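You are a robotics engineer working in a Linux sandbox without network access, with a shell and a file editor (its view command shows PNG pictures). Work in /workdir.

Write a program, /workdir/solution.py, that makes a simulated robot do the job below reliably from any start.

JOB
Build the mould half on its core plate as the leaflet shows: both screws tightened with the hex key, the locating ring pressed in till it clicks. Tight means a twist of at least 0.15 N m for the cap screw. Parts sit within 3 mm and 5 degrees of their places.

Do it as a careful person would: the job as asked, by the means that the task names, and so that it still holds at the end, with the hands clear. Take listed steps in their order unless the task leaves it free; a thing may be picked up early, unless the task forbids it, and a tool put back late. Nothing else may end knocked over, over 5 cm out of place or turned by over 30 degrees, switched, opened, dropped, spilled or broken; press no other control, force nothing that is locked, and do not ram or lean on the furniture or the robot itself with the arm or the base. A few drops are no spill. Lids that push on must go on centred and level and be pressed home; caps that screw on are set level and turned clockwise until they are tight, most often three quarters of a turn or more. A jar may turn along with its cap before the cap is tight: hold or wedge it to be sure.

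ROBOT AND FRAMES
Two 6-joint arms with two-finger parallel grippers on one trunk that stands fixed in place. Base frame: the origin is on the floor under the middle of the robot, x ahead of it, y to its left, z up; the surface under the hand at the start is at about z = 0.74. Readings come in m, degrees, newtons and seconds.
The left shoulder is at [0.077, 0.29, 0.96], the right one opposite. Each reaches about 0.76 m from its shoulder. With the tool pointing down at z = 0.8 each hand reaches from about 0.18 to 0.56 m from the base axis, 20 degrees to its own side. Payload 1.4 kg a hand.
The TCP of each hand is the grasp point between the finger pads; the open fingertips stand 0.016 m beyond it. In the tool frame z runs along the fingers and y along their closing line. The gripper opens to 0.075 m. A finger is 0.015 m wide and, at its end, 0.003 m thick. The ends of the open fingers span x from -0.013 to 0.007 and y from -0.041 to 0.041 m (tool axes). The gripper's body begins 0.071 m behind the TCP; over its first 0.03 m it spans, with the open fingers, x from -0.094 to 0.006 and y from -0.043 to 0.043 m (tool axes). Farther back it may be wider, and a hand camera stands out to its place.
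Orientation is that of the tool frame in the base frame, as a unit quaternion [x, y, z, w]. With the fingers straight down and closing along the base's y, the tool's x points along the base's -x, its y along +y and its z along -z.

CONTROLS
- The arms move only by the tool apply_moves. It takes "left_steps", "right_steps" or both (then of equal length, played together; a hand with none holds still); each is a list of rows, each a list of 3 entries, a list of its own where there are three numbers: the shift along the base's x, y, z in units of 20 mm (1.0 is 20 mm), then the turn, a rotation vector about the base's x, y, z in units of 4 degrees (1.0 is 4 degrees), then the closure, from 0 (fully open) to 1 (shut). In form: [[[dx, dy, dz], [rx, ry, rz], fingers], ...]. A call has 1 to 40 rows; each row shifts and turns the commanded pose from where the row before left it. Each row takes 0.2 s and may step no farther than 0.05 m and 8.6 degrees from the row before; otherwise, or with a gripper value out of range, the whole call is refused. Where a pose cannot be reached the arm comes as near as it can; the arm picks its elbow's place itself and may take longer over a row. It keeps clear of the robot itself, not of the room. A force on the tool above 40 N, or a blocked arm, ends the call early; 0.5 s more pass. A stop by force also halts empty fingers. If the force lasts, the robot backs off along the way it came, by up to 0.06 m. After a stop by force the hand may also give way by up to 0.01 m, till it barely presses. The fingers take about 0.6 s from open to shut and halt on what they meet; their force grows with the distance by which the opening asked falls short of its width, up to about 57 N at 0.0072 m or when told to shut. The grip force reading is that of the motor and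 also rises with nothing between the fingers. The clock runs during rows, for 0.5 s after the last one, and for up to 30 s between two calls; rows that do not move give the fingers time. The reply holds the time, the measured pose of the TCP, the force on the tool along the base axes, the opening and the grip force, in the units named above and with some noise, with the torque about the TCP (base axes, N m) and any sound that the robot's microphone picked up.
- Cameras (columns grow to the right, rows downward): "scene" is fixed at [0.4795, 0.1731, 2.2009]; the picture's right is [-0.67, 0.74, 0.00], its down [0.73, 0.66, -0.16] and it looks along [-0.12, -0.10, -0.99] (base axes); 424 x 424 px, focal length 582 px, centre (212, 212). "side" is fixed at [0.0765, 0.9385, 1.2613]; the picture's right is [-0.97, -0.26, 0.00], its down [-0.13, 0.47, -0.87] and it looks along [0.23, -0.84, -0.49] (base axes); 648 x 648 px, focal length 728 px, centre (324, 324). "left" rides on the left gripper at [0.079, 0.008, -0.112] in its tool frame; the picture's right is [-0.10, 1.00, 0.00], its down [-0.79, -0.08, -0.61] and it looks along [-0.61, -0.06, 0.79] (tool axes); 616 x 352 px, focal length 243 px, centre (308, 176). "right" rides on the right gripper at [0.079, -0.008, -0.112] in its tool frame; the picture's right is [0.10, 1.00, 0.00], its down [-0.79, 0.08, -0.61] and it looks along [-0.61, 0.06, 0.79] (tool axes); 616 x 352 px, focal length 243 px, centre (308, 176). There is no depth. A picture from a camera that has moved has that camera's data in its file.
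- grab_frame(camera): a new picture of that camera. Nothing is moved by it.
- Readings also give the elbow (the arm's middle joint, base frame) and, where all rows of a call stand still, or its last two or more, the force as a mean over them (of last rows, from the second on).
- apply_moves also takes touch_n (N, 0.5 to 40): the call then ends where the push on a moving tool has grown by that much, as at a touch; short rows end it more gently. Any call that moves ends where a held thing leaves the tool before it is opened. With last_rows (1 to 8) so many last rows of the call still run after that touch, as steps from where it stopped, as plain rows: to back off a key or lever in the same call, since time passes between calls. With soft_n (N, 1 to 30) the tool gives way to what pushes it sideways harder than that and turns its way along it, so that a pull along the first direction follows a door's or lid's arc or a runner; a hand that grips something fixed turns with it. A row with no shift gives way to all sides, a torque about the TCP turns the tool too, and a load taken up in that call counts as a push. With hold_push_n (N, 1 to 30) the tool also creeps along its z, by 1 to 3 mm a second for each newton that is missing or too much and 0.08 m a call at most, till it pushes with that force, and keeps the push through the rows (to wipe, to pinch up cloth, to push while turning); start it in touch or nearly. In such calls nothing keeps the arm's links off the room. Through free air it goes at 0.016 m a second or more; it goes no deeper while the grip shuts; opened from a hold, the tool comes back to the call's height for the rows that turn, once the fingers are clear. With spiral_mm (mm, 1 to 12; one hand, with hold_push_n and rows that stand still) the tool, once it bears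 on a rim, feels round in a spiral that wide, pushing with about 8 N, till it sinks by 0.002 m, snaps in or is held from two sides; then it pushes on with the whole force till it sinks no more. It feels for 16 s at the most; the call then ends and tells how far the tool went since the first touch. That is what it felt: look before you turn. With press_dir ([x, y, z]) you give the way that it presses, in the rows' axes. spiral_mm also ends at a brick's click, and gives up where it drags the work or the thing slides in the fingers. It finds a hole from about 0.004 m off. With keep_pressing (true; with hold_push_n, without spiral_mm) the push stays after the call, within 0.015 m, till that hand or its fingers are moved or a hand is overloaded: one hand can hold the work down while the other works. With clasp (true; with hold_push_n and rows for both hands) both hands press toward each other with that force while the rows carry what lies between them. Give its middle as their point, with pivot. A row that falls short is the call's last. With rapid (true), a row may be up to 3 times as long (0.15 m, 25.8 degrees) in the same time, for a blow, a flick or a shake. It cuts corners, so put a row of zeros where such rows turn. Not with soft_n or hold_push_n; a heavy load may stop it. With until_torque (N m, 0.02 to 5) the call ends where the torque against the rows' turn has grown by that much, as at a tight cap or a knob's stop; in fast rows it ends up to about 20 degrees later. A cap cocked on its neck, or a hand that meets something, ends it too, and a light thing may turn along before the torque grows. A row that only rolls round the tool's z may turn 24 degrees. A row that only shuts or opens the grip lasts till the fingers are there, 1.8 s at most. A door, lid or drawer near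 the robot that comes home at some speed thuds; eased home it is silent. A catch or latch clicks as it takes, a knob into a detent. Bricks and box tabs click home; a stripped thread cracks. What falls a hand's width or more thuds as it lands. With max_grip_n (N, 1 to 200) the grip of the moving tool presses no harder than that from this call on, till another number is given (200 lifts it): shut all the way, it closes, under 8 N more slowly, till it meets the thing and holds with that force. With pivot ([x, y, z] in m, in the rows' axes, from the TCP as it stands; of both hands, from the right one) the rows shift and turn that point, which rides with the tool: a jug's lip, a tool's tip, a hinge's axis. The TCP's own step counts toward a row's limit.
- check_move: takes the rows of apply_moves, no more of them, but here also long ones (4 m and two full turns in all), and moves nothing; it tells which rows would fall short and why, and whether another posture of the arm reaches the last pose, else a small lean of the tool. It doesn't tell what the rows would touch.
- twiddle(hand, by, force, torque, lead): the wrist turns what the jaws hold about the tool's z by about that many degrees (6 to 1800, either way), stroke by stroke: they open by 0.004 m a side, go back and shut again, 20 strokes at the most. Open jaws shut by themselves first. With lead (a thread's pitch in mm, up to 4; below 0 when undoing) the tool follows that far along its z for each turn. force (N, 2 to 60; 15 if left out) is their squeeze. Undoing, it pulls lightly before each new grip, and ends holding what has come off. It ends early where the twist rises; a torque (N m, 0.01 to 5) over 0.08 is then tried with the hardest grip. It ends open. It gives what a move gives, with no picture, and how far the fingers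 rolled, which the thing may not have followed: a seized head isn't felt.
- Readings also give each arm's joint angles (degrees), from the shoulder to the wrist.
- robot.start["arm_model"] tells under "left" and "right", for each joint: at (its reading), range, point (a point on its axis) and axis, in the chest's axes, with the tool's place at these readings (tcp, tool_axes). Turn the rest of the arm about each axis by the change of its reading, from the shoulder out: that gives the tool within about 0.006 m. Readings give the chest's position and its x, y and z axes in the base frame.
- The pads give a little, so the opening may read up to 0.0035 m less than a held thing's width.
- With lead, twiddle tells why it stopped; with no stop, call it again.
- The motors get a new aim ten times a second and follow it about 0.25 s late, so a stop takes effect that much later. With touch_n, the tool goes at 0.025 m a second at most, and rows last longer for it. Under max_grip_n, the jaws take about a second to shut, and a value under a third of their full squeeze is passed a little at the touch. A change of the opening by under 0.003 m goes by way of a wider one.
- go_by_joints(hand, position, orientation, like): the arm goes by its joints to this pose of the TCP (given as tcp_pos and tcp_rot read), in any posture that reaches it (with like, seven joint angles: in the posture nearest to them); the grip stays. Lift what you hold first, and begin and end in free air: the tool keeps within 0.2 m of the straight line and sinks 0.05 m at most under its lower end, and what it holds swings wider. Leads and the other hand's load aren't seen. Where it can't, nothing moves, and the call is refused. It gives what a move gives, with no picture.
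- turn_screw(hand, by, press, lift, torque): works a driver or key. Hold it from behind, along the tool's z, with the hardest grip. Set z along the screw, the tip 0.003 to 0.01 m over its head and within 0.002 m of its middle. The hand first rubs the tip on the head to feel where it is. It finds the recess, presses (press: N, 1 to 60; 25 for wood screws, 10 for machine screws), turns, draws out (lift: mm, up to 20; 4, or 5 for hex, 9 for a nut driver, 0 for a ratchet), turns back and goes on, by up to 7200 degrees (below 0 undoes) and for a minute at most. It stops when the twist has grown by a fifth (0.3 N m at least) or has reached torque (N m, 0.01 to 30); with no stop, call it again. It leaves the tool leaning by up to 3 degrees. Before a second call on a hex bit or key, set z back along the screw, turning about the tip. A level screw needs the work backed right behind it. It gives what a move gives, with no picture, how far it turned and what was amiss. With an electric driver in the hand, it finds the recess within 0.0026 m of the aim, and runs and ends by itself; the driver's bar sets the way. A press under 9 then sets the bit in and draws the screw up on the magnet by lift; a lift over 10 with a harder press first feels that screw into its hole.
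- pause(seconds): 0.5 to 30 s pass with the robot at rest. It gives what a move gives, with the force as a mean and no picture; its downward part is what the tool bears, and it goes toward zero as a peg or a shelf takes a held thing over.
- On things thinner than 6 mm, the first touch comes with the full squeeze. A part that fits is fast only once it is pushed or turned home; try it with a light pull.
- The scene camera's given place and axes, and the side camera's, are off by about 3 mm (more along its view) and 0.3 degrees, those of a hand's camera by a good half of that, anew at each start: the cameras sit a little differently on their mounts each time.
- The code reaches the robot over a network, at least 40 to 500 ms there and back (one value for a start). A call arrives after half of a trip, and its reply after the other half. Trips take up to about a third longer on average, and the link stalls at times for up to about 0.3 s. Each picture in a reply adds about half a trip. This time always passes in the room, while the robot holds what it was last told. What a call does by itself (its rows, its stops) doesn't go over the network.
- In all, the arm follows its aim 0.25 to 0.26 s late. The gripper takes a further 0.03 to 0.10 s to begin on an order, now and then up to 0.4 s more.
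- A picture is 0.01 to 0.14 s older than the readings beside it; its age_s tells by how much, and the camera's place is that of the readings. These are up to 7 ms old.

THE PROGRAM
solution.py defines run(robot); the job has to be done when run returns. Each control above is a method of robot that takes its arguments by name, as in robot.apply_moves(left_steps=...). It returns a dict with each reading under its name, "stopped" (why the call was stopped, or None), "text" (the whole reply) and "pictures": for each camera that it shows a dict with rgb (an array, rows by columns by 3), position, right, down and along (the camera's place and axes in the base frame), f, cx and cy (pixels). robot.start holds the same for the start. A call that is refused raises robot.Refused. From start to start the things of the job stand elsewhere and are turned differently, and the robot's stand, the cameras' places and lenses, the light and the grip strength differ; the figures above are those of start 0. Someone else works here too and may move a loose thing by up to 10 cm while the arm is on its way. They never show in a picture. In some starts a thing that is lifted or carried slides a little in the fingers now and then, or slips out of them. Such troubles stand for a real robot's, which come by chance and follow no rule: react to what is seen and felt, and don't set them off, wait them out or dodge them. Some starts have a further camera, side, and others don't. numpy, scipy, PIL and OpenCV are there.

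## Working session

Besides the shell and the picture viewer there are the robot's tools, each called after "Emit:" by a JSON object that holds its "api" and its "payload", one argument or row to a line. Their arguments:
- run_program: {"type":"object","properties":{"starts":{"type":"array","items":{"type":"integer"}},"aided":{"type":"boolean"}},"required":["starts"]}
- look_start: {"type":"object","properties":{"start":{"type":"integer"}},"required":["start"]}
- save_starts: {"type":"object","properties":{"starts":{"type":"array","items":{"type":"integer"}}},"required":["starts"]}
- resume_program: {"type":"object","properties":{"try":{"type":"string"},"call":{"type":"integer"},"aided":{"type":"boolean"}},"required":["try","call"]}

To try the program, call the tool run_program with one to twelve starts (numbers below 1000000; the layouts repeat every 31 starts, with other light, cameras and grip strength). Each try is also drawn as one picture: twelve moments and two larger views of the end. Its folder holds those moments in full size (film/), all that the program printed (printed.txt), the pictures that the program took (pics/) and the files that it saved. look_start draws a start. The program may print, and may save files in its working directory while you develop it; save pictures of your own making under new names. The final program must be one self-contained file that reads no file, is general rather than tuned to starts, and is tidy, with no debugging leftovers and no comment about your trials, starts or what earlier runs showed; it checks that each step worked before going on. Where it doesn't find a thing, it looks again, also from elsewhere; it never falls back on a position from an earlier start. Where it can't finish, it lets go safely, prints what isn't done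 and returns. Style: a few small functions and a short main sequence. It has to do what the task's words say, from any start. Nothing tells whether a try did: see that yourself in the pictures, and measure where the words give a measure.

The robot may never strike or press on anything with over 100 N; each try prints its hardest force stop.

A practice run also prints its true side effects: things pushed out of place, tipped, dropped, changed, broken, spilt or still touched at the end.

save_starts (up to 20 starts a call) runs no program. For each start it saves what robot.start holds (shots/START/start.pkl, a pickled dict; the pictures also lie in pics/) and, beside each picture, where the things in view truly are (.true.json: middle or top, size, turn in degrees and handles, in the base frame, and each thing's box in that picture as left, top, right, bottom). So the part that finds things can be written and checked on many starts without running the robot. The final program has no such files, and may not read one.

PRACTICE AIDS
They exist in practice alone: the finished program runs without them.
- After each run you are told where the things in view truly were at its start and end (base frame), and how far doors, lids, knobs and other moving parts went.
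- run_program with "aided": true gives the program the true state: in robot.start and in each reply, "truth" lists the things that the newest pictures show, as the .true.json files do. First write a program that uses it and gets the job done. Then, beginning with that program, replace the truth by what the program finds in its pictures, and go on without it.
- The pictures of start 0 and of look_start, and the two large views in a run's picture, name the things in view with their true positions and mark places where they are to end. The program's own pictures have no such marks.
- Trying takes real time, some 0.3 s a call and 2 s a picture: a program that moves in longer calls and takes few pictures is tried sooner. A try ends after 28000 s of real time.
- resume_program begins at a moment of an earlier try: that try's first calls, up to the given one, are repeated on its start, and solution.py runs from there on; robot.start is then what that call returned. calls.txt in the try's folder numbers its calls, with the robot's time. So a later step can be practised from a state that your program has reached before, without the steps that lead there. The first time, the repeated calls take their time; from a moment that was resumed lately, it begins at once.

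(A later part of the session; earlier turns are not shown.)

View /workdir/v/a.png

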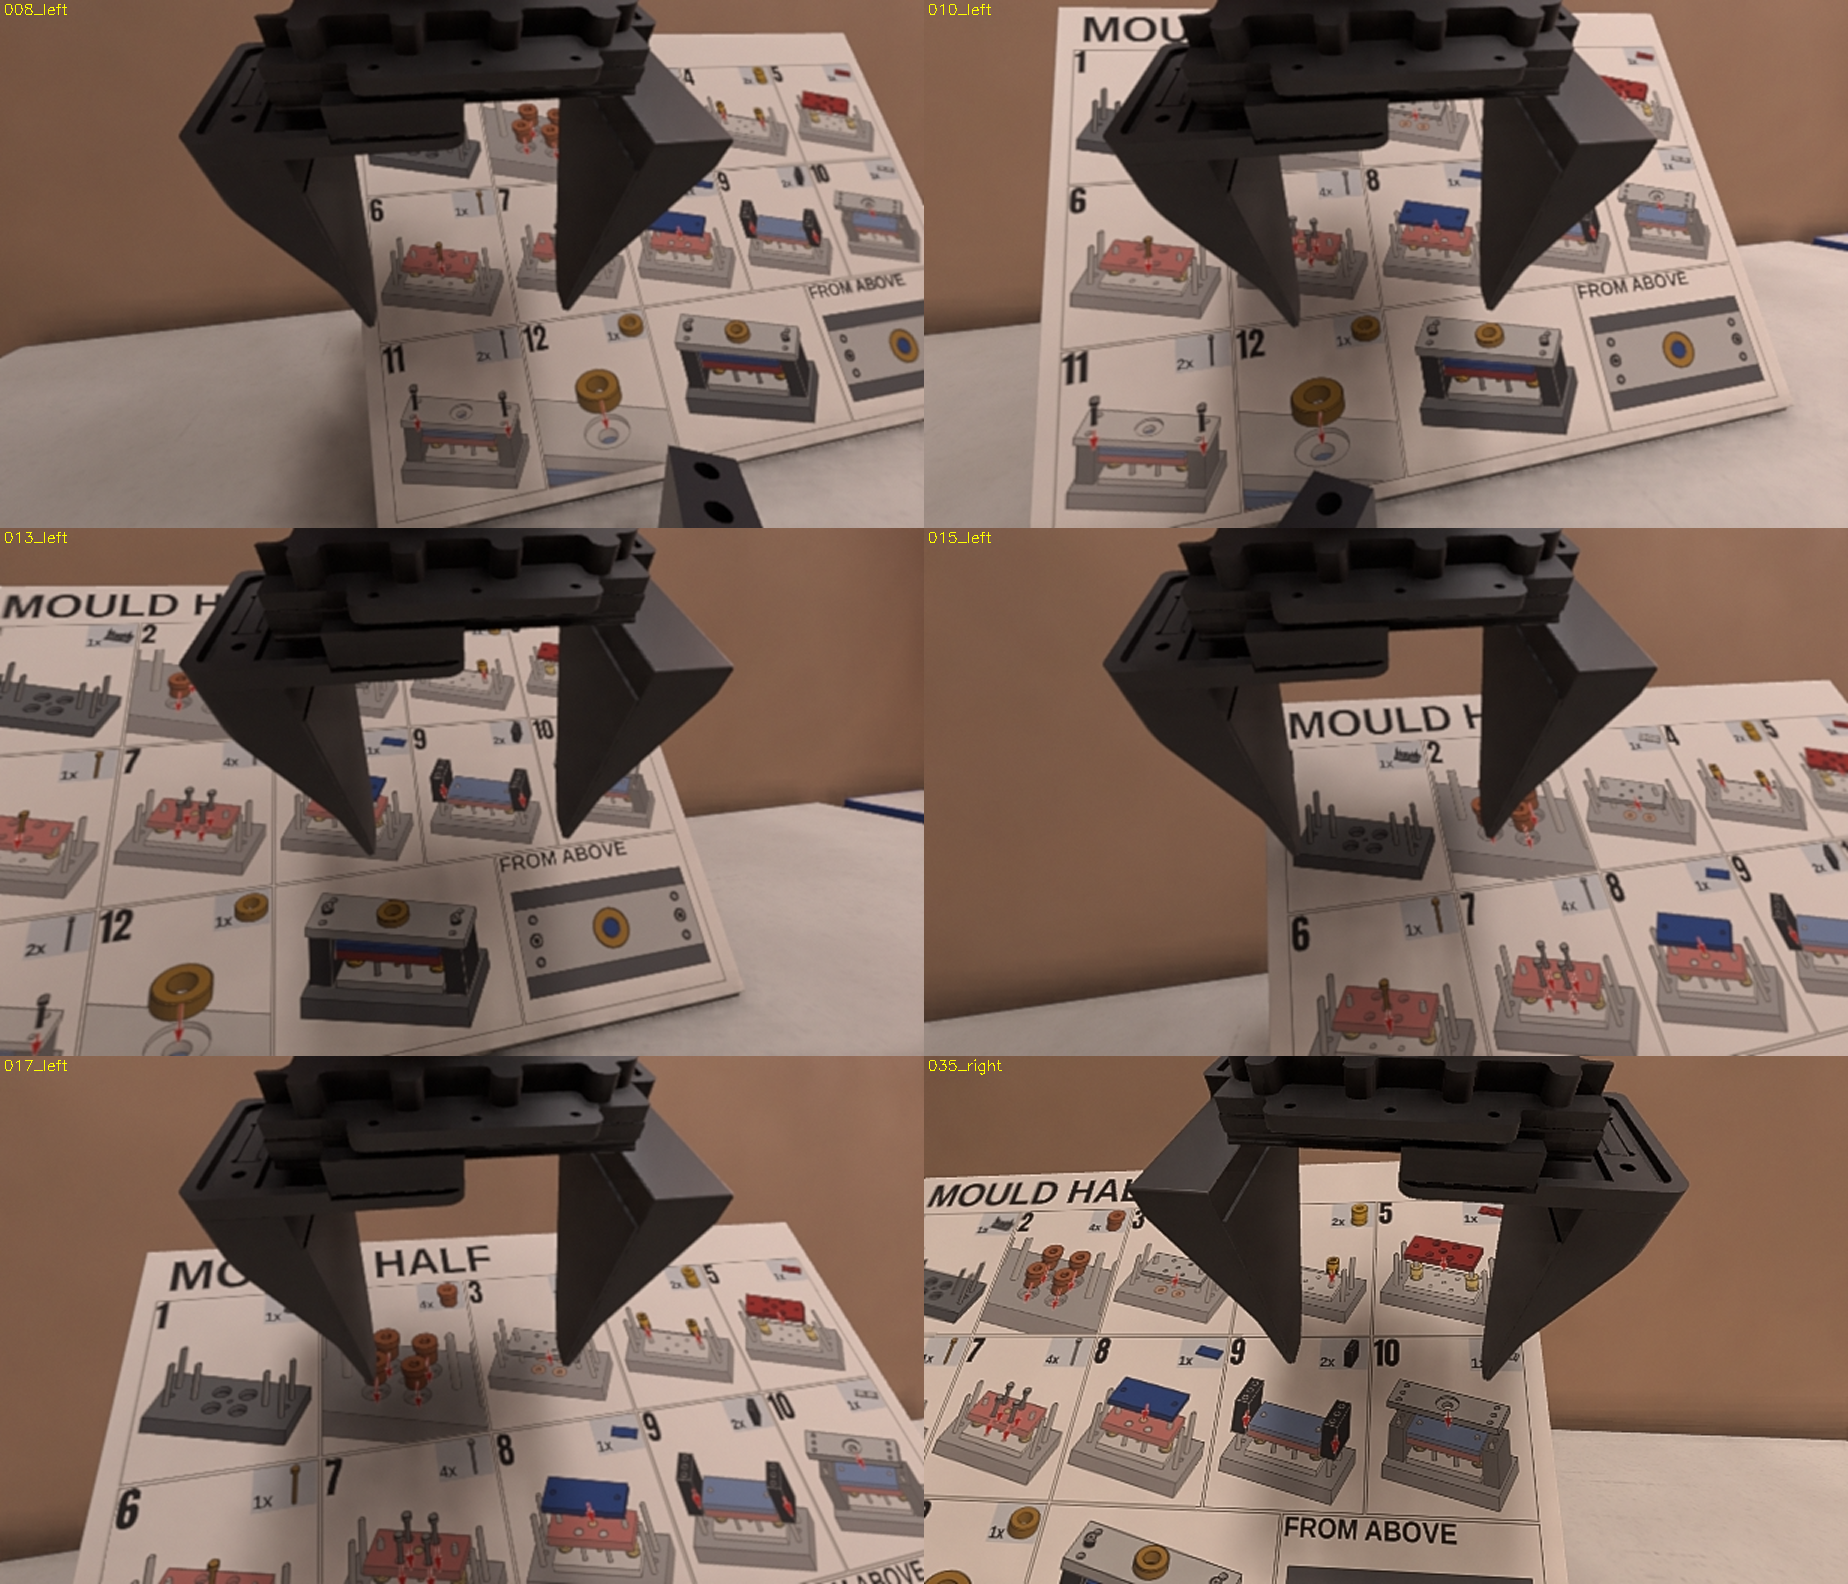

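View /workdir/v/b.png

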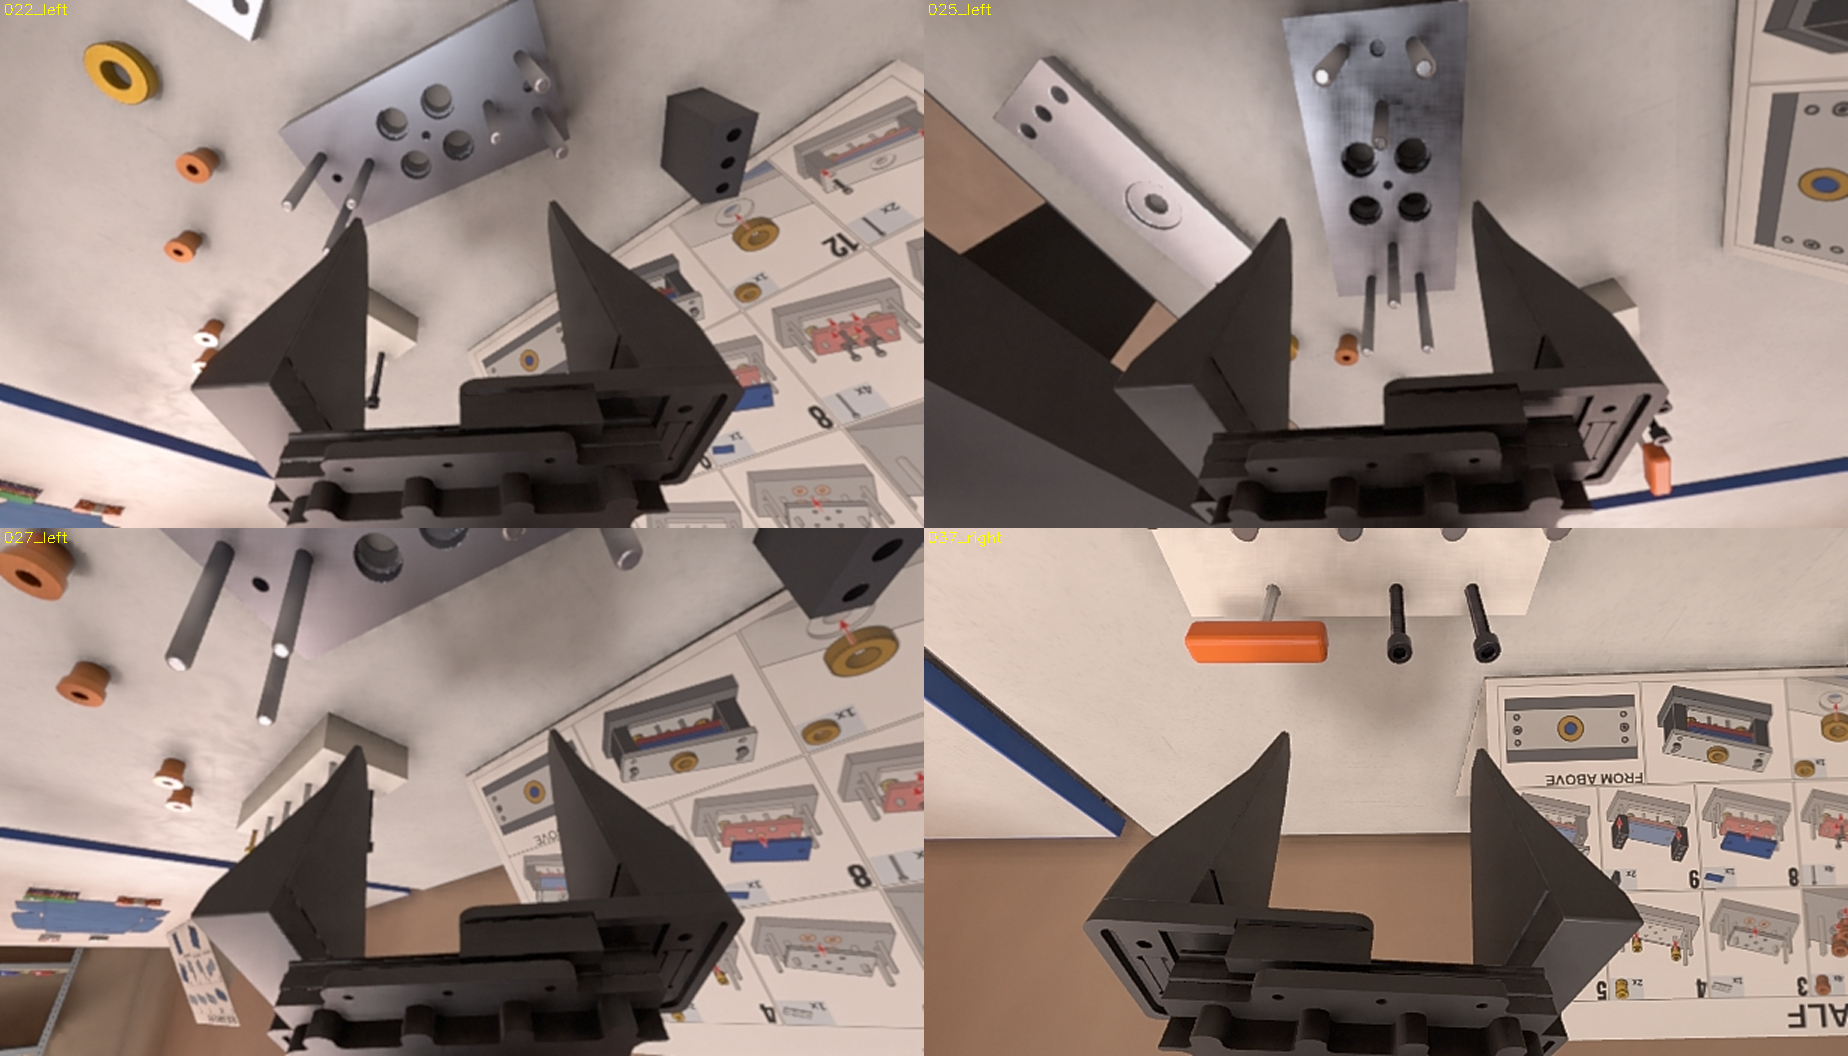

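```bash
cd /workdir; cat > kin0.py <<'E'
import numpy as np
from scipy.spatial.transform import Rotation as Rot
def T(p=(0,0,0),R=None):
    M=np.eye(4); M[:3,3]=p
    if R is not None: M[:3,:3]=R
    return M
def rot(axis,deg):
    return T(R=Rot.from_euler(axis,deg,degrees=True).as_matrix())
SIDE={'left':1,'right':-1}
def canon(h,q):
    s=SIDE[h]
    return np.array([-s*q[0],q[1],q[3],q[4],-s*(q[5]-90),-s*q[6]])
def links(h,q,L=(.06,.3,.96,.02,.264,.245,.06,.074,.1662,.0443)):
    A=[T((L[0],SIDE[h]*L[1],L[2]))@rot('z',q[0])]
    A.append(A[-1]@T((L[3],0,0))@rot('y',q[1]))
    A.append(A[-1]@T((0,0,L[4]))@rot('y',q[2]))
    A.append(A[-1]@T((-L[6],0,L[5]))@rot('y',q[3]))
    A.append(A[-1]@T((0,0,L[7]))@rot('x',q[4]))
    A.append(A[-1]@rot('z',q[5]))
    A.append(A[-1]@T((L[9],0,L[8])))
    return A
def fk(h,q,**k): return links(h,q,**k)[-1]
def ik(h,M):
    R=M[:3,:3]; w=M[:3,3]-R@[.0443,0,.1662]-[.06,SIDE[h]*.3,.96]
    a=np.arctan2(w[1],w[0]); Z=rot('z',-np.degrees(a))[:3,:3]
    R=Z@R; w=Z@w
    z=R[:,2]; pitch=np.arctan2(z[0],z[2])%(2*np.pi); q5=-np.arcsin(z[1]); q6=np.arctan2(R[1,0],R[1,1])
    r=w[0]-.074*np.sin(pitch)-.02; hh=w[2]-.074*np.cos(pitch)
    d=np.hypot(r,hh); l1=.264; l2=np.hypot(.245,.06)
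    c=(d*d-l1*l1-l2*l2)/(2*l1*l2)
    e=np.arccos(np.clip(c,-1,1))
    q2=np.arctan2(r,hh)-np.arctan2(l2*np.sin(e),l1+l2*np.cos(e)); q3=e+np.arctan2(.06,.245)
    q=np.degrees([a,q2,q3,pitch-q2-q3,q5,q6])
    ok=d<.508 and abs(q[3])<85 and abs(q[4])<85 and abs(q[5])<114 and q[2]<170
    return q,ok
def readT(o,h): return T(o[h+'_tcp_pos'],Rot.from_quat(o[h+'_tcp_rot']).as_matrix())
def camT(p): return T(p['position'],Rot.from_matrix(np.array([p['right'],p['down'],p['along']]).T).as_matrix())
def diff(A,B): return np.r_[(A[:3,3]-B[:3,3])*1e3,Rot.from_matrix(A[:3,:3]@B[:3,:3].T).as_rotvec(degrees=True)]
E
cat > t1.py <<'E'
from kin0 import *
import pickle
np.set_printoptions(precision=2,suppress=True,linewidth=150)
L=pickle.load(open('runs/004_start4/log.pkl','rb'))
last=None
for n,kw,o in L:
    if 'left_tcp_pos' in o:
        last=o
        for h in SIDE:
            if h+'_steps' in kw or n=='start':
                q=canon(h,o[h+'_joint angles']); print(h,q,diff(fk(h,q),readT(o,h)),np.abs(ik(h,fk(h,q))[0]-q).max().round(3))
    elif kw['camera'] in SIDE:
        h=kw['camera']; M=np.linalg.inv(readT(last,h))@camT(o['pictures'][h]); print('   cam',h,M[:3,3]*1e3,Rot.from_matrix(M[:3,:3]).as_euler('ZYX',degrees=True))
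E
python3 t1.py
```

```text
left [ 27.6   5.  103.4  71.1  -0.5  27.4] [-0.3   0.31  0.44  0.1   0.02  0.09] 0.0
right [-39.    4.9 103.3  71.4   0.5 -38.9] [ 0.1   0.06 -0.17  0.05  0.    0.01] 0.0
left [-26.1  42.5  52.9  84.5   0.2 -26.1] [-0.34 -0.16  0.02  0.01 -0.   -0.  ] 0.0
left [-26.5  43.7  51.1  85.1  -0.2 -26.4] [-0.55 -0.17  0.12  0.02  0.05  0.01] 0.0
left [-26.3  44.   50.7  85.6   0.1 -26.3] [-0.41 -0.38 -0.03 -0.07 -0.03 -0.11] 0.0
   cam left [  80.06    6.99 -112.61] [ 95.76   0.01 -37.99]
left [-9.3 41.9 75.3 27.4 -2.7 -3.7] [-0.24 -0.32  0.21 -0.04 -0.07  0.06] 0.0
   cam left [  79.21    8.17 -112.63] [ 95.5    0.12 -37.74]
left [-21.7  52.2  59.5  34.8  -9.1 -13.8] [-0.79 -0.24 -0.03 -0.03  0.02 -0.  ] 0.0
   cam left [  79.13    6.92 -113.15] [ 95.76  -0.06 -37.81]
left [-31.9  62.7  39.6  41.  -17.1 -21.3] [-0.54  0.1   0.06 -0.02  0.05 -0.02] 0.0
   cam left [  79.21    6.6  -113.62] [ 95.74  -0.23 -37.84]
left [-8.5 50.9 47.4 36.3 -2.5 -2.7] [-0.32  0.37  0.08 -0.06 -0.12 -0.05] 0.0
   cam left [  79.2     9.3  -112.59] [ 95.55   0.03 -37.85]
left [-18.8  64.8  20.2  50.2  -9.5  -9.4] [-0.46 -0.09  0.17  0.02 -0.   -0.12] 0.0
   cam left [  77.69    7.64 -113.3 ] [ 95.66  -0.12 -38.1 ]
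left [-21.8  67.5  17.2  50.4 -11.9 -11.5] [-0.16  0.47 -0.44 -0.   -0.03 -0.01] 0.0
   cam left [  79.09    8.32 -112.7 ] [ 95.69  -0.05 -37.85]
left [-37.3  57.9  35.3  86.1  -0.5   2.4] [-0.11  0.06 -0.18  0.03 -0.03  0.03] 0.0
   cam left [  79.34    8.03 -112.08] [ 95.6    0.05 -37.66]
left [-42.3  48.6  62.3  70.1  -0.5  67.2] [-0.05  0.16  0.34 -0.09  0.02  0.03] 0.0
   cam left [  79.67    7.33 -112.41] [ 95.54  -0.02 -37.79]
left [-37.1  41.1  74.7  39.5   1.2   3.5] [-0.12  0.21  0.21  0.04 -0.01 -0.02] 0.0
   cam left [  79.49    8.32 -112.57] [ 95.56   0.04 -37.66]
left [ 18.9   5.5 102.8  71.   -0.1  18.4] [ 0.04 -0.14  0.25 -0.03 -0.06  0.04] 0.0
right [14.8 20.  85.4 55.3  4.7 13.8] [-0.51  0.03 -0.05  0.01  0.08  0.09] 0.0
right [24.  54.1 53.9 38.9 11.  16. ] [-0.06 -0.41 -0.31 -0.05  0.    0.02] 0.0
   cam right [  78.68   -8.5  -112.81] [ 84.38   0.07 -37.86]
right [23.  68.7 18.  52.9 11.5 13.6] [-0.78  0.33 -0.27 -0.09  0.05  0.09] 0.0
   cam right [  78.9    -8.71 -113.63] [ 84.38  -0.03 -37.77]
right [ 7.5 36.4 71.  52.8  3.1  7. ] [-0.03 -0.53 -0.26 -0.08  0.01 -0.05] 0.0
   cam right [  79.12   -9.18 -112.55] [ 84.47  -0.07 -37.67]
right [ 7.7 36.6 79.5 53.8  1.3  7.2] [-0.67  0.3  -0.33  0.02  0.03  0.04] 0.0
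   cam right [  79.52   -9.26 -112.78] [ 84.45   0.04 -37.67]
```

```bash
cd /workdir; cat > exlib2.py <<'E'
import pickle, time, os
np.set_printoptions(precision=2,suppress=True,linewidth=170)
LOG=[]
class Ex:
    def __init__(s,robot):
        s.r=robot; s.last=robot.start; s.grip={'left':0.,'right':0.}; LOG.append(('start',{},robot.start,None))
        s.cmd={h:readT(s.last,h) for h in SIDE}; s.tag=None; s.truth=robot.start.get('truth')
    def call(s,name,**kw):
        t=time.time()
        out=getattr(s.r,name)(**kw)
        LOG.append((name,kw,out,s.tag))
        if 'left_tcp_pos' in out: s.last=out
        if out.get('truth'): s.truth=out['truth']
        s.dt=time.time()-t
        return out
    def pose(s,h): return readT(s.last,h)
    def go(s,h,M,step=.03,ang=7,still=0,quiet=False,**kw):
        e=diff(M,s.cmd[h]); d=e[:3]/1e3; w=e[3:]
        n=int(max(1,np.ceil(np.linalg.norm(d)/step),np.ceil(np.linalg.norm(w)/ang)))
        rows=[[(d/n/.02).tolist(),(w/n/4).tolist(),s.grip[h]]]*n+[[[0,0,0],[0,0,0],s.grip[h]]]*still
        o=s.call('apply_moves',**{h+'_steps':rows},**kw); s.cmd[h]=M.copy()
        if not quiet or o['stopped']: s.show(h,'go')
        return o
    def show(s,h,w):
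        o=s.last
        print(h,w,s.pose(h)[:3,3]*1e3,'err',diff(s.pose(h),s.cmd[h]),'F',o[h+'_ft_force'],'w',o[h+'_gripper_width'],'stop',o['stopped'],'t',o['time'],'real %.1f'%s.dt)
    def pause(s,h,t): s.call('pause',seconds=t); s.show(h,'pause')
    def pic(s,c): return s.call('grab_frame',camera=c)
    def save(s): pickle.dump(LOG,open('log.pkl','wb'))
    def thing(s,n): return [t for t in s.truth if t['name']==n]
def down(p,yaw=0,tilt=0,lean=0): return T(p)@rot('z',yaw)@rot('x',lean)@rot('y',180-tilt)
E
cat kin0.py exlib2.py > solution.py; cat >> solution.py <<'E'
def views(e,h,c,n,rng,zlo=.87):
    out=[]
    az=np.degrees(np.arctan2(c[1]-SIDE[h]*.3,c[0]-.06))
    for k in range(3000):
        yaw=az+rng.uniform(-100,100); tilt=rng.uniform(-25,20); lean=rng.uniform(-12,12); z=rng.uniform(zlo,zlo+.06)
        M=down((0,0,z),yaw,tilt,lean); cam=(M@[.079,0,-.112,1])[:3]; a=np.radians(rng.uniform(18,30))
        ray=M[:3,:3]@[-np.sin(a),0,np.cos(a)]; hit=cam+ray*(c[2]-cam[2])/ray[2]
        M[:2,3]=np.array(c[:2])-hit[:2]
        if ik(h,M)[1] and .27<M[0,3]<.52 and (M@[.079,0,-.112,1])[0]>.2: out.append((yaw,M))
        if len(out)==n: break
    return [M for _,M in sorted(out,key=lambda a:a[0])]
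def run(robot):
    e=Ex(robot); rng=np.random.default_rng(1); print('T0',time.time()%10000)
    home={h:down((.25,.45*SIDE[h],.96),30*SIDE[h]) for h in SIDE}
    try:
        for h in SIDE: e.go(h,home[h])
        e.pic('scene')
        for h in SIDE:
            e.tag='core plate'; c=e.thing('core plate')[0]['centre']
            for M in views(e,h,[c[0],c[1],.77],12,rng):
                e.go(h,M,still=2); e.pause(h,.5); e.pic(h)
            for name in (('support plate','pin retainer','ejector plate','return spring','spacer block') if h=='left' else ('clamp plate','core insert','ejector pin')):
                e.tag=name; ts=e.thing(name); c=ts[min(2,len(ts)-1)]['centre']
                for M in views(e,h,c,6 if name=='ejector pin' else 3,rng,.875 if name=='ejector pin' else .85):
                    e.go(h,M,still=2); e.pause(h,.5); e.pic(h)
            e.go(h,home[h])
        e.tag=None; h='left'
        M=down((.42,.1,.9),-30,10); e.go(h,M)
        for i in range(8): e.pause(h,.5)
        for d in ([1,0,0],[1,0,0],[-1,0,0],[0,1,0],[0,-.5,0],[0,0,-1],[0,0,-20]):
            M=T(np.array(d)/1e3)@M; print(d); e.go(h,M)
            for i in range(3): e.pause(h,1)
        print('T1',time.time()%10000)
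    finally: e.save()
E
```

```text
(no output)
```

Emit:
{"api": "run_program", "payload": {
  "starts": [4,5,13,0],
  "aided": true
}}

```text
start 4: the program ran to its end; ended at 270 s after 195 calls; force stops 0; side effects: none; picture: runs/005_start4/film.png
truly, at the start (base frame, m): core plate middle [0.414, 0.01, 0.787], turned -110.0 degrees; support plate middle [0.262, 0.319, 0.745], turned 95.0 degrees; pin retainer middle [0.385, 0.289, 0.746], turned 57.0 degrees; ejector plate middle [0.541, 0.335, 0.744], turned 164.0 degrees; clamp plate middle [0.258, 0.057, 0.746], turned -80.0 degrees; core insert middle [0.311, -0.127, 0.751], turned -83.0 degrees; ejector pin middle [0.482, -0.166, 0.78], turned -90.0 degrees; core insert middle [0.331, -0.212, 0.751], turned 108.0 degrees; ejector pin middle [0.482, -0.211, 0.78], turned -90.0 degrees; core insert middle [0.393, -0.31, 0.751], turned -105.0 degrees; ejector pin middle [0.482, -0.256, 0.78], turned -90.0 degrees; core insert middle [0.411, -0.362, 0.751], turned 135.0 degrees; ejector pin middle [0.482, -0.301, 0.78], turned -90.0 degrees; sprue puller middle [0.482, -0.346, 0.774], turned -90.0 degrees; return spring middle [0.27, 0.413, 0.753], turned 30.0 degrees; spacer block middle [0.552, 0.141, 0.771], turned -120.0 degrees
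truly, at the end (base frame, m): core plate middle [0.414, 0.01, 0.787], turned -110.0 degrees; support plate middle [0.262, 0.319, 0.745], turned 95.0 degrees; pin retainer middle [0.385, 0.289, 0.746], turned 57.0 degrees; ejector plate middle [0.541, 0.335, 0.744], turned 164.0 degrees; clamp plate middle [0.258, 0.057, 0.746], turned -80.0 degrees; core insert middle [0.311, -0.127, 0.751], turned -83.0 degrees; ejector pin middle [0.482, -0.166, 0.78], turned -90.0 degrees; core insert middle [0.331, -0.212, 0.751], turned 108.0 degrees; ejector pin middle [0.482, -0.211, 0.78], turned -90.0 degrees; core insert middle [0.393, -0.31, 0.751], turned -105.0 degrees; ejector pin middle [0.482, -0.256, 0.78], turned -90.0 degrees; core insert middle [0.411, -0.362, 0.751], turned 135.0 degrees; ejector pin middle [0.482, -0.301, 0.78], turned -90.0 degrees; sprue puller middle [0.482, -0.346, 0.774], turned -90.0 degrees; return spring middle [0.27, 0.413, 0.753], turned 30.0 degrees; spacer block middle [0.552, 0.141, 0.771], turned -120.0 degrees
7 real 0.5
left pause [424.8 100.3 901.2] err [ 3.8   0.3   1.2  -0.04 -0.2   0.57] F [0.0, 0.4, 1.0] w 0.0749 stop None t 241.4 real 0.7
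left pause [424.8 100.3 901.2] err [ 3.8   0.3   1.2  -0.04 -0.2   0.57] F [-0.1, -0.1, 0.2] w 0.0749 stop None t 243.2 real 0.8
left pause [424.8 100.3 901.1] err [ 3.8   0.3   1.1  -0.04 -0.2   0.57] F [-0.4, 0.5, 0.9] w 0.0749 stop None t 244.9 real 0.8
[0, 1, 0]
left go [425.4 100.8 901.4] err [ 4.4  -0.2   1.4  -0.07 -0.31  0.57] F [3.8, -1.7, 0.5] w 0.0749 stop None t 245.8 real 0.6
left pause [425.1 100.3 901.1] err [ 4.1  -0.7   1.1  -0.04 -0.2   0.57] F [-0.3, 0.0, 0.3] w 0.0749 stop None t 247.6 real 0.9
left pause [425.  100.4 901.1] err [ 4.   -0.6   1.1  -0.04 -0.2   0.57] F [0.7, -0.2, -0.1] w 0.0749 stop None t 249.4 real 0.7
left pause [425.  100.4 901. ] err [ 4.   -0.6   1.   -0.04 -0.2   0.57] F [-0.3, -0.6, -0.1] w 0.0749 stop None t 251.1 real 0.6
[0, -0.5, 0]
left go [425.  100.4 901. ] err [ 4.   -0.1   1.   -0.04 -0.2   0.57] F [0.6, -0.2, -0.6] w 0.0749 stop None t 252.0 real 0.4
left pause [425.  100.4 901. ] err [ 4.   -0.1   1.   -0.04 -0.2   0.57] F [0.5, 0.1, 0.7] w 0.0749 stop None t 253.8 real 0.7
left pause [425.  100.4 901. ] err [ 4.   -0.1   1.   -0.04 -0.2   0.57] F [0.6, 0.7, 0.6] w 0.0749 stop None t 255.6 real 0.6
left pause [424.9 100.5 900.9] err [ 3.9   0.    0.9  -0.04 -0.2   0.57] F [-0.4, -0.4, 1.1] w 0.0749 stop None t 257.4 real 2.6
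[0, 0, -1]
left go [424.1 100.7 900. ] err [ 3.1   0.2   1.    0.   -0.09  0.45] F [1.0, -0.6, 0.6] w 0.0749 stop None t 258.3 real 0.4
left pause [424.1 100.8 900. ] err [ 3.1   0.3   1.    0.   -0.09  0.45] F [0.9, -0.2, 0.5] w 0.0749 stop None t 260.1 real 0.8
left pause [424.  100.8 900. ] err [ 3.    0.3   1.    0.   -0.09  0.45] F [0.7, 0.3, -0.2] w 0.0749 stop None t 261.8 real 0.6
left pause [424.  100.8 899.9] err [ 3.    0.3   0.9   0.   -0.09  0.45] F [-0.2, 0.3, 0.0] w 0.0749 stop None t 263.6 real 0.8
[0, 0, -20]
left go [424.9 100.6 883.1] err [ 3.9   0.1   4.1  -0.22 -0.5   0.34] F [0.7, -1.0, 1.7] w 0.0749 stop None t 264.6 real 0.5
left pause [424.9 100.8 883. ] err [ 3.9   0.3   4.   -0.08 -0.42  0.35] F [0.1, 0.8, 0.1] w 0.0749 stop None t 266.3 real 0.7
left pause [424.9 100.8 883. ] err [ 3.9   0.3   4.   -0.08 -0.42  0.35] F [0.4, -1.4, 0.7] w 0.0749 stop None t 268.0 real 0.6
left pause [424.8 100.9 882.9] err [ 3.8   0.4   3.9  -0.08 -0.42  0.35] F [0.0, -0.4, 0.1] w 0.0749 stop None t 269.8 real 0.6
T1 4485.143053293228

start 5: the program ran to its end; ended at 298 s after 195 calls; force stops 0; side effects: none; picture: runs/005_start5/film.png
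truly, at the start (base frame, m): core plate middle [0.407, -0.015, 0.787], turned 81.0 degrees; support plate middle [0.283, 0.141, 0.745], turned 114.0 degrees; pin retainer middle [0.382, 0.171, 0.746], turned -97.0 degrees; ejector plate middle [0.441, 0.406, 0.744], turned -57.0 degrees; clamp plate middle [0.264, -0.12, 0.746], turned -108.0 degrees; core insert middle [0.265, -0.305, 0.751], turned 72.0 degrees; ejector pin middle [0.405, -0.25, 0.78], turned -79.0 degrees; core insert middle [0.496, -0.175, 0.751], turned 69.0 degrees; ejector pin middle [0.414, -0.294, 0.78], turned -79.0 degrees; core insert middle [0.523, -0.122, 0.751], turned 54.0 degrees; ejector pin middle [0.423, -0.338, 0.78], turned -79.0 degrees; core insert middle [0.382, -0.177, 0.751], turned -50.0 degrees; ejector pin middle [0.432, -0.382, 0.78], turned -79.0 degrees; sprue puller middle [0.441, -0.427, 0.774], turned -79.0 degrees; return spring middle [0.506, 0.195, 0.753], turned 46.0 degrees; spacer block middle [0.455, 0.265, 0.771], turned -168.0 degrees
truly, at the end (base frame, m): core plate middle [0.407, -0.015, 0.787], turned 81.0 degrees; support plate middle [0.283, 0.141, 0.745], turned 114.0 degrees; pin retainer middle [0.382, 0.171, 0.746], turned -97.0 degrees; ejector plate middle [0.441, 0.406, 0.744], turned -57.0 degrees; clamp plate middle [0.264, -0.12, 0.746], turned -108.0 degrees; core insert middle [0.265, -0.305, 0.751], turned 72.0 degrees; ejector pin middle [0.405, -0.25, 0.78], turned -79.0 degrees; core insert middle [0.496, -0.175, 0.751], turned 69.0 degrees; ejector pin middle [0.414, -0.294, 0.78], turned -79.0 degrees; core insert middle [0.523, -0.122, 0.751], turned 54.0 degrees; ejector pin middle [0.423, -0.338, 0.78], turned -79.0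 degrees; core insert middle [0.382, -0.177, 0.751], turned -50.0 degrees; ejector pin middle [0.432, -0.382, 0.78], turned -79.0 degrees; sprue puller middle [0.441, -0.427, 0.774], turned -79.0 degrees; return spring middle [0.506, 0.195, 0.753], turned 46.0 degrees; spacer block middle [0.455, 0.265, 0.771], turned -168.0 degrees
None t 267.2 real 0.4
left pause [419.7 104.1 901.3] err [-1.3   4.1   1.3  -0.24 -0.14  0.33] F [-0.2, 0.2, 0.2] w 0.075 stop None t 269.0 real 0.7
left pause [419.7 104.1 901.3] err [-1.3   4.1   1.3  -0.24 -0.14  0.33] F [0.4, 0.6, -0.4] w 0.075 stop None t 270.8 real 0.6
left pause [419.7 104.  901.3] err [-1.3   4.    1.3  -0.24 -0.14  0.33] F [-0.8, 0.2, -0.1] w 0.075 stop None t 272.5 real 0.7
[0, 1, 0]
left go [419.5 104.3 901.3] err [-1.5   3.3   1.3  -0.21 -0.03  0.32] F [-0.5, -0.1, -0.3] w 0.075 stop None t 273.5 real 0.6
left pause [419.5 104.3 901.3] err [-1.5   3.3   1.3  -0.1  -0.06  0.33] F [-1.2, -0.1, -0.2] w 0.075 stop None t 275.2 real 0.6
left pause [419.6 104.3 901.3] err [-1.4   3.3   1.3  -0.1  -0.06  0.33] F [-1.4, 0.2, -0.4] w 0.075 stop None t 277.0 real 0.6
left pause [419.6 104.2 901.3] err [-1.4   3.2   1.3  -0.1  -0.06  0.33] F [-0.8, 0.4, -0.6] w 0.075 stop None t 278.8 real 2.5
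[0, -0.5, 0]
left go [419.4 103.9 901.4] err [-1.6   3.4   1.4  -0.1  -0.06  0.33] F [0.0, -1.3, 0.2] w 0.075 stop None t 279.7 real 0.4
left pause [419.4 103.9 901.4] err [-1.6   3.4   1.4  -0.1  -0.06  0.33] F [-0.3, 0.0, -1.1] w 0.075 stop None t 281.5 real 0.6
left pause [419.4 103.8 901.4] err [-1.6   3.3   1.4  -0.1  -0.06  0.33] F [0.4, 0.4, -0.7] w 0.075 stop None t 283.3 real 0.6
left pause [419.4 103.8 901.4] err [-1.6   3.3   1.4  -0.1  -0.06  0.33] F [-0.4, -0.7, 0.1] w 0.075 stop None t 285.0 real 0.6
[0, 0, -1]
left go [419.3 103.8 900.8] err [-1.7   3.3   1.8  -0.1  -0.06  0.33] F [-2.4, 2.3, -0.3] w 0.075 stop None t 286.0 real 0.4
left pause [419.4 104.  900.9] err [-1.6   3.5   1.9  -0.1  -0.06  0.33] F [-0.6, 0.8, 0.1] w 0.075 stop None t 287.8 real 0.7
left pause [419.4 104.  900.9] err [-1.6   3.5   1.9  -0.1  -0.06  0.33] F [0.5, 0.6, 0.9] w 0.075 stop None t 289.5 real 0.8
left pause [419.3 104.  900.9] err [-1.7   3.5   1.9  -0.1  -0.06  0.33] F [-0.5, -0.4, 0.9] w 0.075 stop None t 291.3 real 0.7
[0, 0, -20]
left go [419.5 103.7 883.7] err [-1.5   3.2   4.7  -0.26 -0.27  0.19] F [2.5, -1.1, 1.3] w 0.075 stop None t 292.2 real 0.6
left pause [419.6 104.1 883.5] err [-1.4   3.6   4.5  -0.24 -0.14  0.33] F [0.5, -0.2, 0.5] w 0.075 stop None t 294.0 real 0.8
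left pause [419.5 104.2 883.4] err [-1.5   3.7   4.4  -0.24 -0.14  0.33] F [1.2, -0.3, 1.0] w 0.075 stop None t 295.8 real 0.7
left pause [419.5 104.2 883.4] err [-1.5   3.7   4.4  -0.24 -0.14  0.33] F [-0.4, 0.0, 0.9] w 0.075 stop None t 297.6 real 0.8
T1 4487.694251298904

start 13: the program ran to its end; ended at 312 s after 195 calls; force stops 0; side effects: none; picture: runs/005_start13/film.png
truly, at the start (base frame, m): core plate middle [0.392, -0.026, 0.787], turned 0.0 degrees; support plate middle [0.435, 0.118, 0.745], turned -134.0 degrees; pin retainer middle [0.357, 0.49, 0.746], turned -54.0 degrees; ejector plate middle [0.434, 0.262, 0.744], turned -40.0 degrees; clamp plate middle [0.243, 0.023, 0.746], turned -80.0 degrees; core insert middle [0.554, 0.075, 0.751], turned -46.0 degrees; ejector pin middle [0.478, -0.123, 0.78], turned -90.0 degrees; core insert middle [0.373, -0.203, 0.751], turned 30.0 degrees; ejector pin middle [0.479, -0.168, 0.78], turned -90.0 degrees; core insert middle [0.252, -0.168, 0.751], turned -4.0 degrees; ejector pin middle [0.479, -0.213, 0.78], turned -90.0 degrees; core insert middle [0.381, -0.326, 0.751], turned -151.0 degrees; ejector pin middle [0.479, -0.258, 0.78], turned -90.0 degrees; sprue puller middle [0.48, -0.303, 0.774], turned -90.0 degrees; return spring middle [0.497, 0.401, 0.753], turned 55.0 degrees; spacer block middle [0.323, 0.343, 0.771], turned -92.0 degrees
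truly, at the end (base frame, m): core plate middle [0.392, -0.026, 0.787], turned 0.0 degrees; support plate middle [0.435, 0.118, 0.745], turned -134.0 degrees; pin retainer middle [0.357, 0.49, 0.746], turned -54.0 degrees; ejector plate middle [0.434, 0.262, 0.744], turned -40.0 degrees; clamp plate middle [0.243, 0.023, 0.746], turned -80.0 degrees; core insert middle [0.554, 0.075, 0.751], turned -46.0 degrees; ejector pin middle [0.478, -0.123, 0.78], turned -90.0 degrees; core insert middle [0.373, -0.203, 0.751], turned 30.0 degrees; ejector pin middle [0.479, -0.168, 0.78], turned -90.0 degrees; core insert middle [0.252, -0.168, 0.751], turned -4.0 degrees; ejector pin middle [0.479, -0.213, 0.78], turned -90.0 degrees; core insert middle [0.381, -0.326, 0.751], turned -151.0 degrees; ejector pin middle [0.479, -0.258, 0.78], turned -90.0 degrees; sprue puller middle [0.48, -0.303, 0.774], turned -90.0 degrees; return spring middle [0.497, 0.401, 0.753], turned 55.0 degrees; spacer block middle [0.323, 0.343, 0.771], turned -92.0 degrees
eal 0.5
left pause [420.9  96.6 901.3] err [-0.1  -3.4   1.3  -0.41 -0.33  0.32] F [-0.6, 0.2, 0.0] w 0.0747 stop None t 281.2 real 0.7
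left pause [420.9  96.6 901.2] err [-0.1  -3.4   1.2  -0.41 -0.33  0.32] F [-0.9, 0.1, 0.1] w 0.0747 stop None t 283.1 real 0.6
left pause [420.9  96.6 901.2] err [-0.1  -3.4   1.2  -0.41 -0.33  0.32] F [-0.1, 0.2, -0.3] w 0.0747 stop None t 285.0 real 0.9
[0, 1, 0]
left go [420.5  98.3 900. ] err [-0.5  -2.7   0.   -0.35 -0.11  0.32] F [4.7, -1.9, 1.0] w 0.0747 stop None t 286.1 real 0.5
left pause [420.   98.1 899.5] err [-1.   -2.9  -0.5  -0.21 -0.03  0.32] F [1.6, -0.2, 0.1] w 0.0747 stop None t 287.9 real 0.7
left pause [420.   98.1 899.5] err [-1.   -2.9  -0.5  -0.21 -0.03  0.32] F [0.2, -0.8, 0.5] w 0.0747 stop None t 289.8 real 0.7
left pause [420.1  98.  899.3] err [-0.9  -3.   -0.7  -0.21 -0.03  0.32] F [0.6, -0.2, -0.5] w 0.0747 stop None t 291.8 real 0.8
[0, -0.5, 0]
left go [419.8  98.  899.2] err [-1.2  -2.5  -0.8  -0.21 -0.03  0.32] F [0.4, -0.4, 0.6] w 0.0747 stop None t 292.9 real 0.6
left pause [419.7  98.  899.1] err [-1.3  -2.5  -0.9  -0.21 -0.03  0.32] F [0.8, -0.7, 0.6] w 0.0747 stop None t 294.8 real 0.7
left pause [419.7  98.1 899.1] err [-1.3  -2.4  -0.9  -0.21 -0.03  0.32] F [0.8, -0.6, 0.3] w 0.0747 stop None t 296.7 real 0.8
left pause [419.7  98.1 899. ] err [-1.3  -2.4  -1.   -0.21 -0.03  0.32] F [1.0, -1.3, -0.1] w 0.0747 stop None t 298.6 real 0.7
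[0, 0, -1]
left go [419.7  98.1 899. ] err [-1.3  -2.4   0.   -0.21 -0.03  0.32] F [0.7, 0.5, -0.3] w 0.0747 stop None t 299.7 real 0.6
left pause [419.7  98.1 899. ] err [-1.3  -2.4   0.   -0.21 -0.03  0.32] F [0.4, -0.6, -0.6] w 0.0747 stop None t 301.6 real 0.7
left pause [419.6  98.1 899. ] err [-1.4  -2.4   0.   -0.21 -0.03  0.32] F [0.9, -0.9, -0.3] w 0.0747 stop None t 303.5 real 0.6
left pause [419.6  98.2 899. ] err [-1.4  -2.3   0.   -0.21 -0.03  0.32] F [1.0, -0.4, 0.4] w 0.0747 stop None t 305.3 real 0.8
[0, 0, -20]
left go [420.4  97.5 883.4] err [-0.6  -3.    4.4  -0.4  -0.35  0.18] F [0.2, -0.2, 0.2] w 0.0747 stop None t 306.4 real 0.5
left pause [420.1  97.1 882.6] err [-0.9  -3.4   3.6  -0.43 -0.46  0.18] F [0.2, -0.1, 0.6] w 0.0747 stop None t 308.4 real 0.8
left pause [420.   97.1 882.5] err [-1.   -3.4   3.5  -0.43 -0.46  0.18] F [-0.7, 0.4, 0.6] w 0.0747 stop None t 310.3 real 0.6
left pause [420.   97.2 882.5] err [-1.   -3.3   3.5  -0.4  -0.35  0.18] F [0.0, 0.3, -0.2] w 0.0747 stop None t 312.1 real 0.9
T1 4497.164370536804

start 0: the program ran to its end; ended at 246 s after 195 calls; force stops 0; side effects: none; picture: runs/005_start0/film.png
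truly, at the start (base frame, m): core plate middle [0.466, 0.077, 0.787], turned 95.0 degrees; support plate middle [0.32, 0.463, 0.745], turned -77.0 degrees; pin retainer middle [0.243, 0.212, 0.746], turned -77.0 degrees; ejector plate middle [0.515, 0.346, 0.744], turned 170.0 degrees; clamp plate middle [0.355, -0.22, 0.746], turned -65.0 degrees; core insert middle [0.37, 0.152, 0.751], turned 92.0 degrees; ejector pin middle [0.452, -0.146, 0.78], turned -87.0 degrees; core insert middle [0.612, -0.23, 0.751], turned -140.0 degrees; ejector pin middle [0.454, -0.191, 0.78], turned -87.0 degrees; core insert middle [0.371, 0.017, 0.751], turned 2.0 degrees; ejector pin middle [0.456, -0.236, 0.78], turned -87.0 degrees; core insert middle [0.25, -0.232, 0.751], turned 61.0 degrees; ejector pin middle [0.458, -0.281, 0.78], turned -87.0 degrees; sprue puller middle [0.461, -0.326, 0.774], turned -87.0 degrees; return spring middle [0.224, 0.073, 0.753], turned -48.0 degrees; spacer block middle [0.349, 0.337, 0.771], turned 18.0 degrees
truly, at the end (base frame, m): core plate middle [0.466, 0.077, 0.787], turned 95.0 degrees; support plate middle [0.32, 0.463, 0.745], turned -77.0 degrees; pin retainer middle [0.243, 0.212, 0.746], turned -77.0 degrees; ejector plate middle [0.515, 0.346, 0.744], turned 170.0 degrees; clamp plate middle [0.355, -0.22, 0.746], turned -65.0 degrees; core insert middle [0.37, 0.152, 0.751], turned 92.0 degrees; ejector pin middle [0.452, -0.146, 0.78], turned -87.0 degrees; core insert middle [0.612, -0.23, 0.751], turned -140.0 degrees; ejector pin middle [0.454, -0.191, 0.78], turned -87.0 degrees; core insert middle [0.371, 0.017, 0.751], turned 2.0 degrees; ejector pin middle [0.456, -0.236, 0.78], turned -87.0 degrees; core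 insert middle [0.25, -0.232, 0.751], turned 61.0 degrees; ejector pin middle [0.458, -0.281, 0.78], turned -87.0 degrees; sprue puller middle [0.461, -0.326, 0.774], turned -87.0 degrees; return spring middle [0.224, 0.073, 0.753], turned -48.0 degrees; spacer block middle [0.349, 0.337, 0.771], turned 18.0 degrees
al 0.4
left pause [422.6  98.1 899.5] err [ 1.6  -1.9  -0.5  -0.14 -0.17  0.45] F [-1.0, 1.2, -0.5] w 0.0748 stop None t 220.5 real 0.8
left pause [422.6  98.  899.5] err [ 1.6  -2.   -0.5  -0.14 -0.17  0.45] F [-0.9, 1.0, -0.1] w 0.0748 stop None t 222.1 real 0.7
left pause [422.   97.4 899.8] err [ 1.   -2.6  -0.2  -0.17 -0.28  0.45] F [4.8, -2.7, 1.4] w 0.0748 stop None t 223.7 real 0.7
[0, 1, 0]
left go [423.1  98.6 899.5] err [ 2.1  -2.4  -0.5  -0.17 -0.28  0.45] F [1.7, -1.9, 1.6] w 0.0748 stop None t 224.4 real 0.5
left pause [423.   98.5 899.3] err [ 2.   -2.5  -0.7  -0.14 -0.17  0.45] F [-0.5, -0.7, -0.4] w 0.0748 stop None t 226.0 real 0.8
left pause [423.   98.5 899.3] err [ 2.   -2.5  -0.7  -0.03 -0.2   0.46] F [0.1, -0.3, 0.4] w 0.0748 stop None t 227.6 real 0.8
left pause [423.   98.6 899.3] err [ 2.   -2.4  -0.7  -0.03 -0.2   0.46] F [0.1, -0.5, 0.0] w 0.0748 stop None t 229.1 real 0.9
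[0, -0.5, 0]
left go [423.   98.6 899.3] err [ 2.   -1.9  -0.7  -0.03 -0.2   0.46] F [0.4, -0.6, 0.9] w 0.0748 stop None t 229.9 real 0.4
left pause [422.9  98.6 899.2] err [ 1.9  -1.9  -0.8  -0.03 -0.2   0.46] F [0.5, -0.3, 0.1] w 0.0748 stop None t 231.5 real 0.8
left pause [422.9  98.6 899.2] err [ 1.9  -1.9  -0.8  -0.03 -0.2   0.46] F [1.2, -0.2, 0.3] w 0.0748 stop None t 233.0 real 1.1
left pause [422.9  98.6 899.2] err [ 1.9  -1.9  -0.8  -0.03 -0.2   0.46] F [-0.5, -0.1, 0.2] w 0.0748 stop None t 234.6 real 0.8
[0, 0, -1]
left go [422.4  98.8 898.7] err [ 1.4  -1.7  -0.3  -0.03 -0.2   0.46] F [1.5, -0.2, 0.7] w 0.0748 stop None t 235.4 real 0.4
left pause [422.3  98.9 898.6] err [ 1.3  -1.6  -0.4   0.   -0.09  0.45] F [0.3, -1.2, 0.5] w 0.0748 stop None t 236.9 real 0.7
left pause [422.3  98.9 898.5] err [ 1.3  -1.6  -0.5   0.   -0.09  0.45] F [0.3, 0.1, 0.6] w 0.0748 stop None t 238.5 real 0.8
left pause [422.3  99.  898.5] err [ 1.3  -1.5  -0.5   0.   -0.09  0.45] F [-0.3, -0.9, 0.4] w 0.0748 stop None t 240.1 real 0.6
[0, 0, -20]
left go [422.2  99.3 880.1] err [ 1.2  -1.2   1.1  -0.09 -0.42  0.46] F [-0.3, -0.8, 0.7] w 0.0748 stop None t 240.8 real 0.4
left pause [422.2  99.2 880.2] err [ 1.2  -1.3   1.2  -0.09 -0.42  0.46] F [0.2, -1.0, 0.1] w 0.0748 stop None t 242.4 real 0.6
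left pause [422.2  99.2 880.1] err [ 1.2  -1.3   1.1  -0.09 -0.42  0.46] F [0.0, 0.0, 1.6] w 0.0748 stop None t 244.0 real 0.7
left pause [422.1  99.3 880.1] err [ 1.1  -1.2   1.1  -0.09 -0.42  0.46] F [1.2, -0.4, -0.4] w 0.0748 stop None t 245.5 real 0.7
T1 4473.321555137634
```

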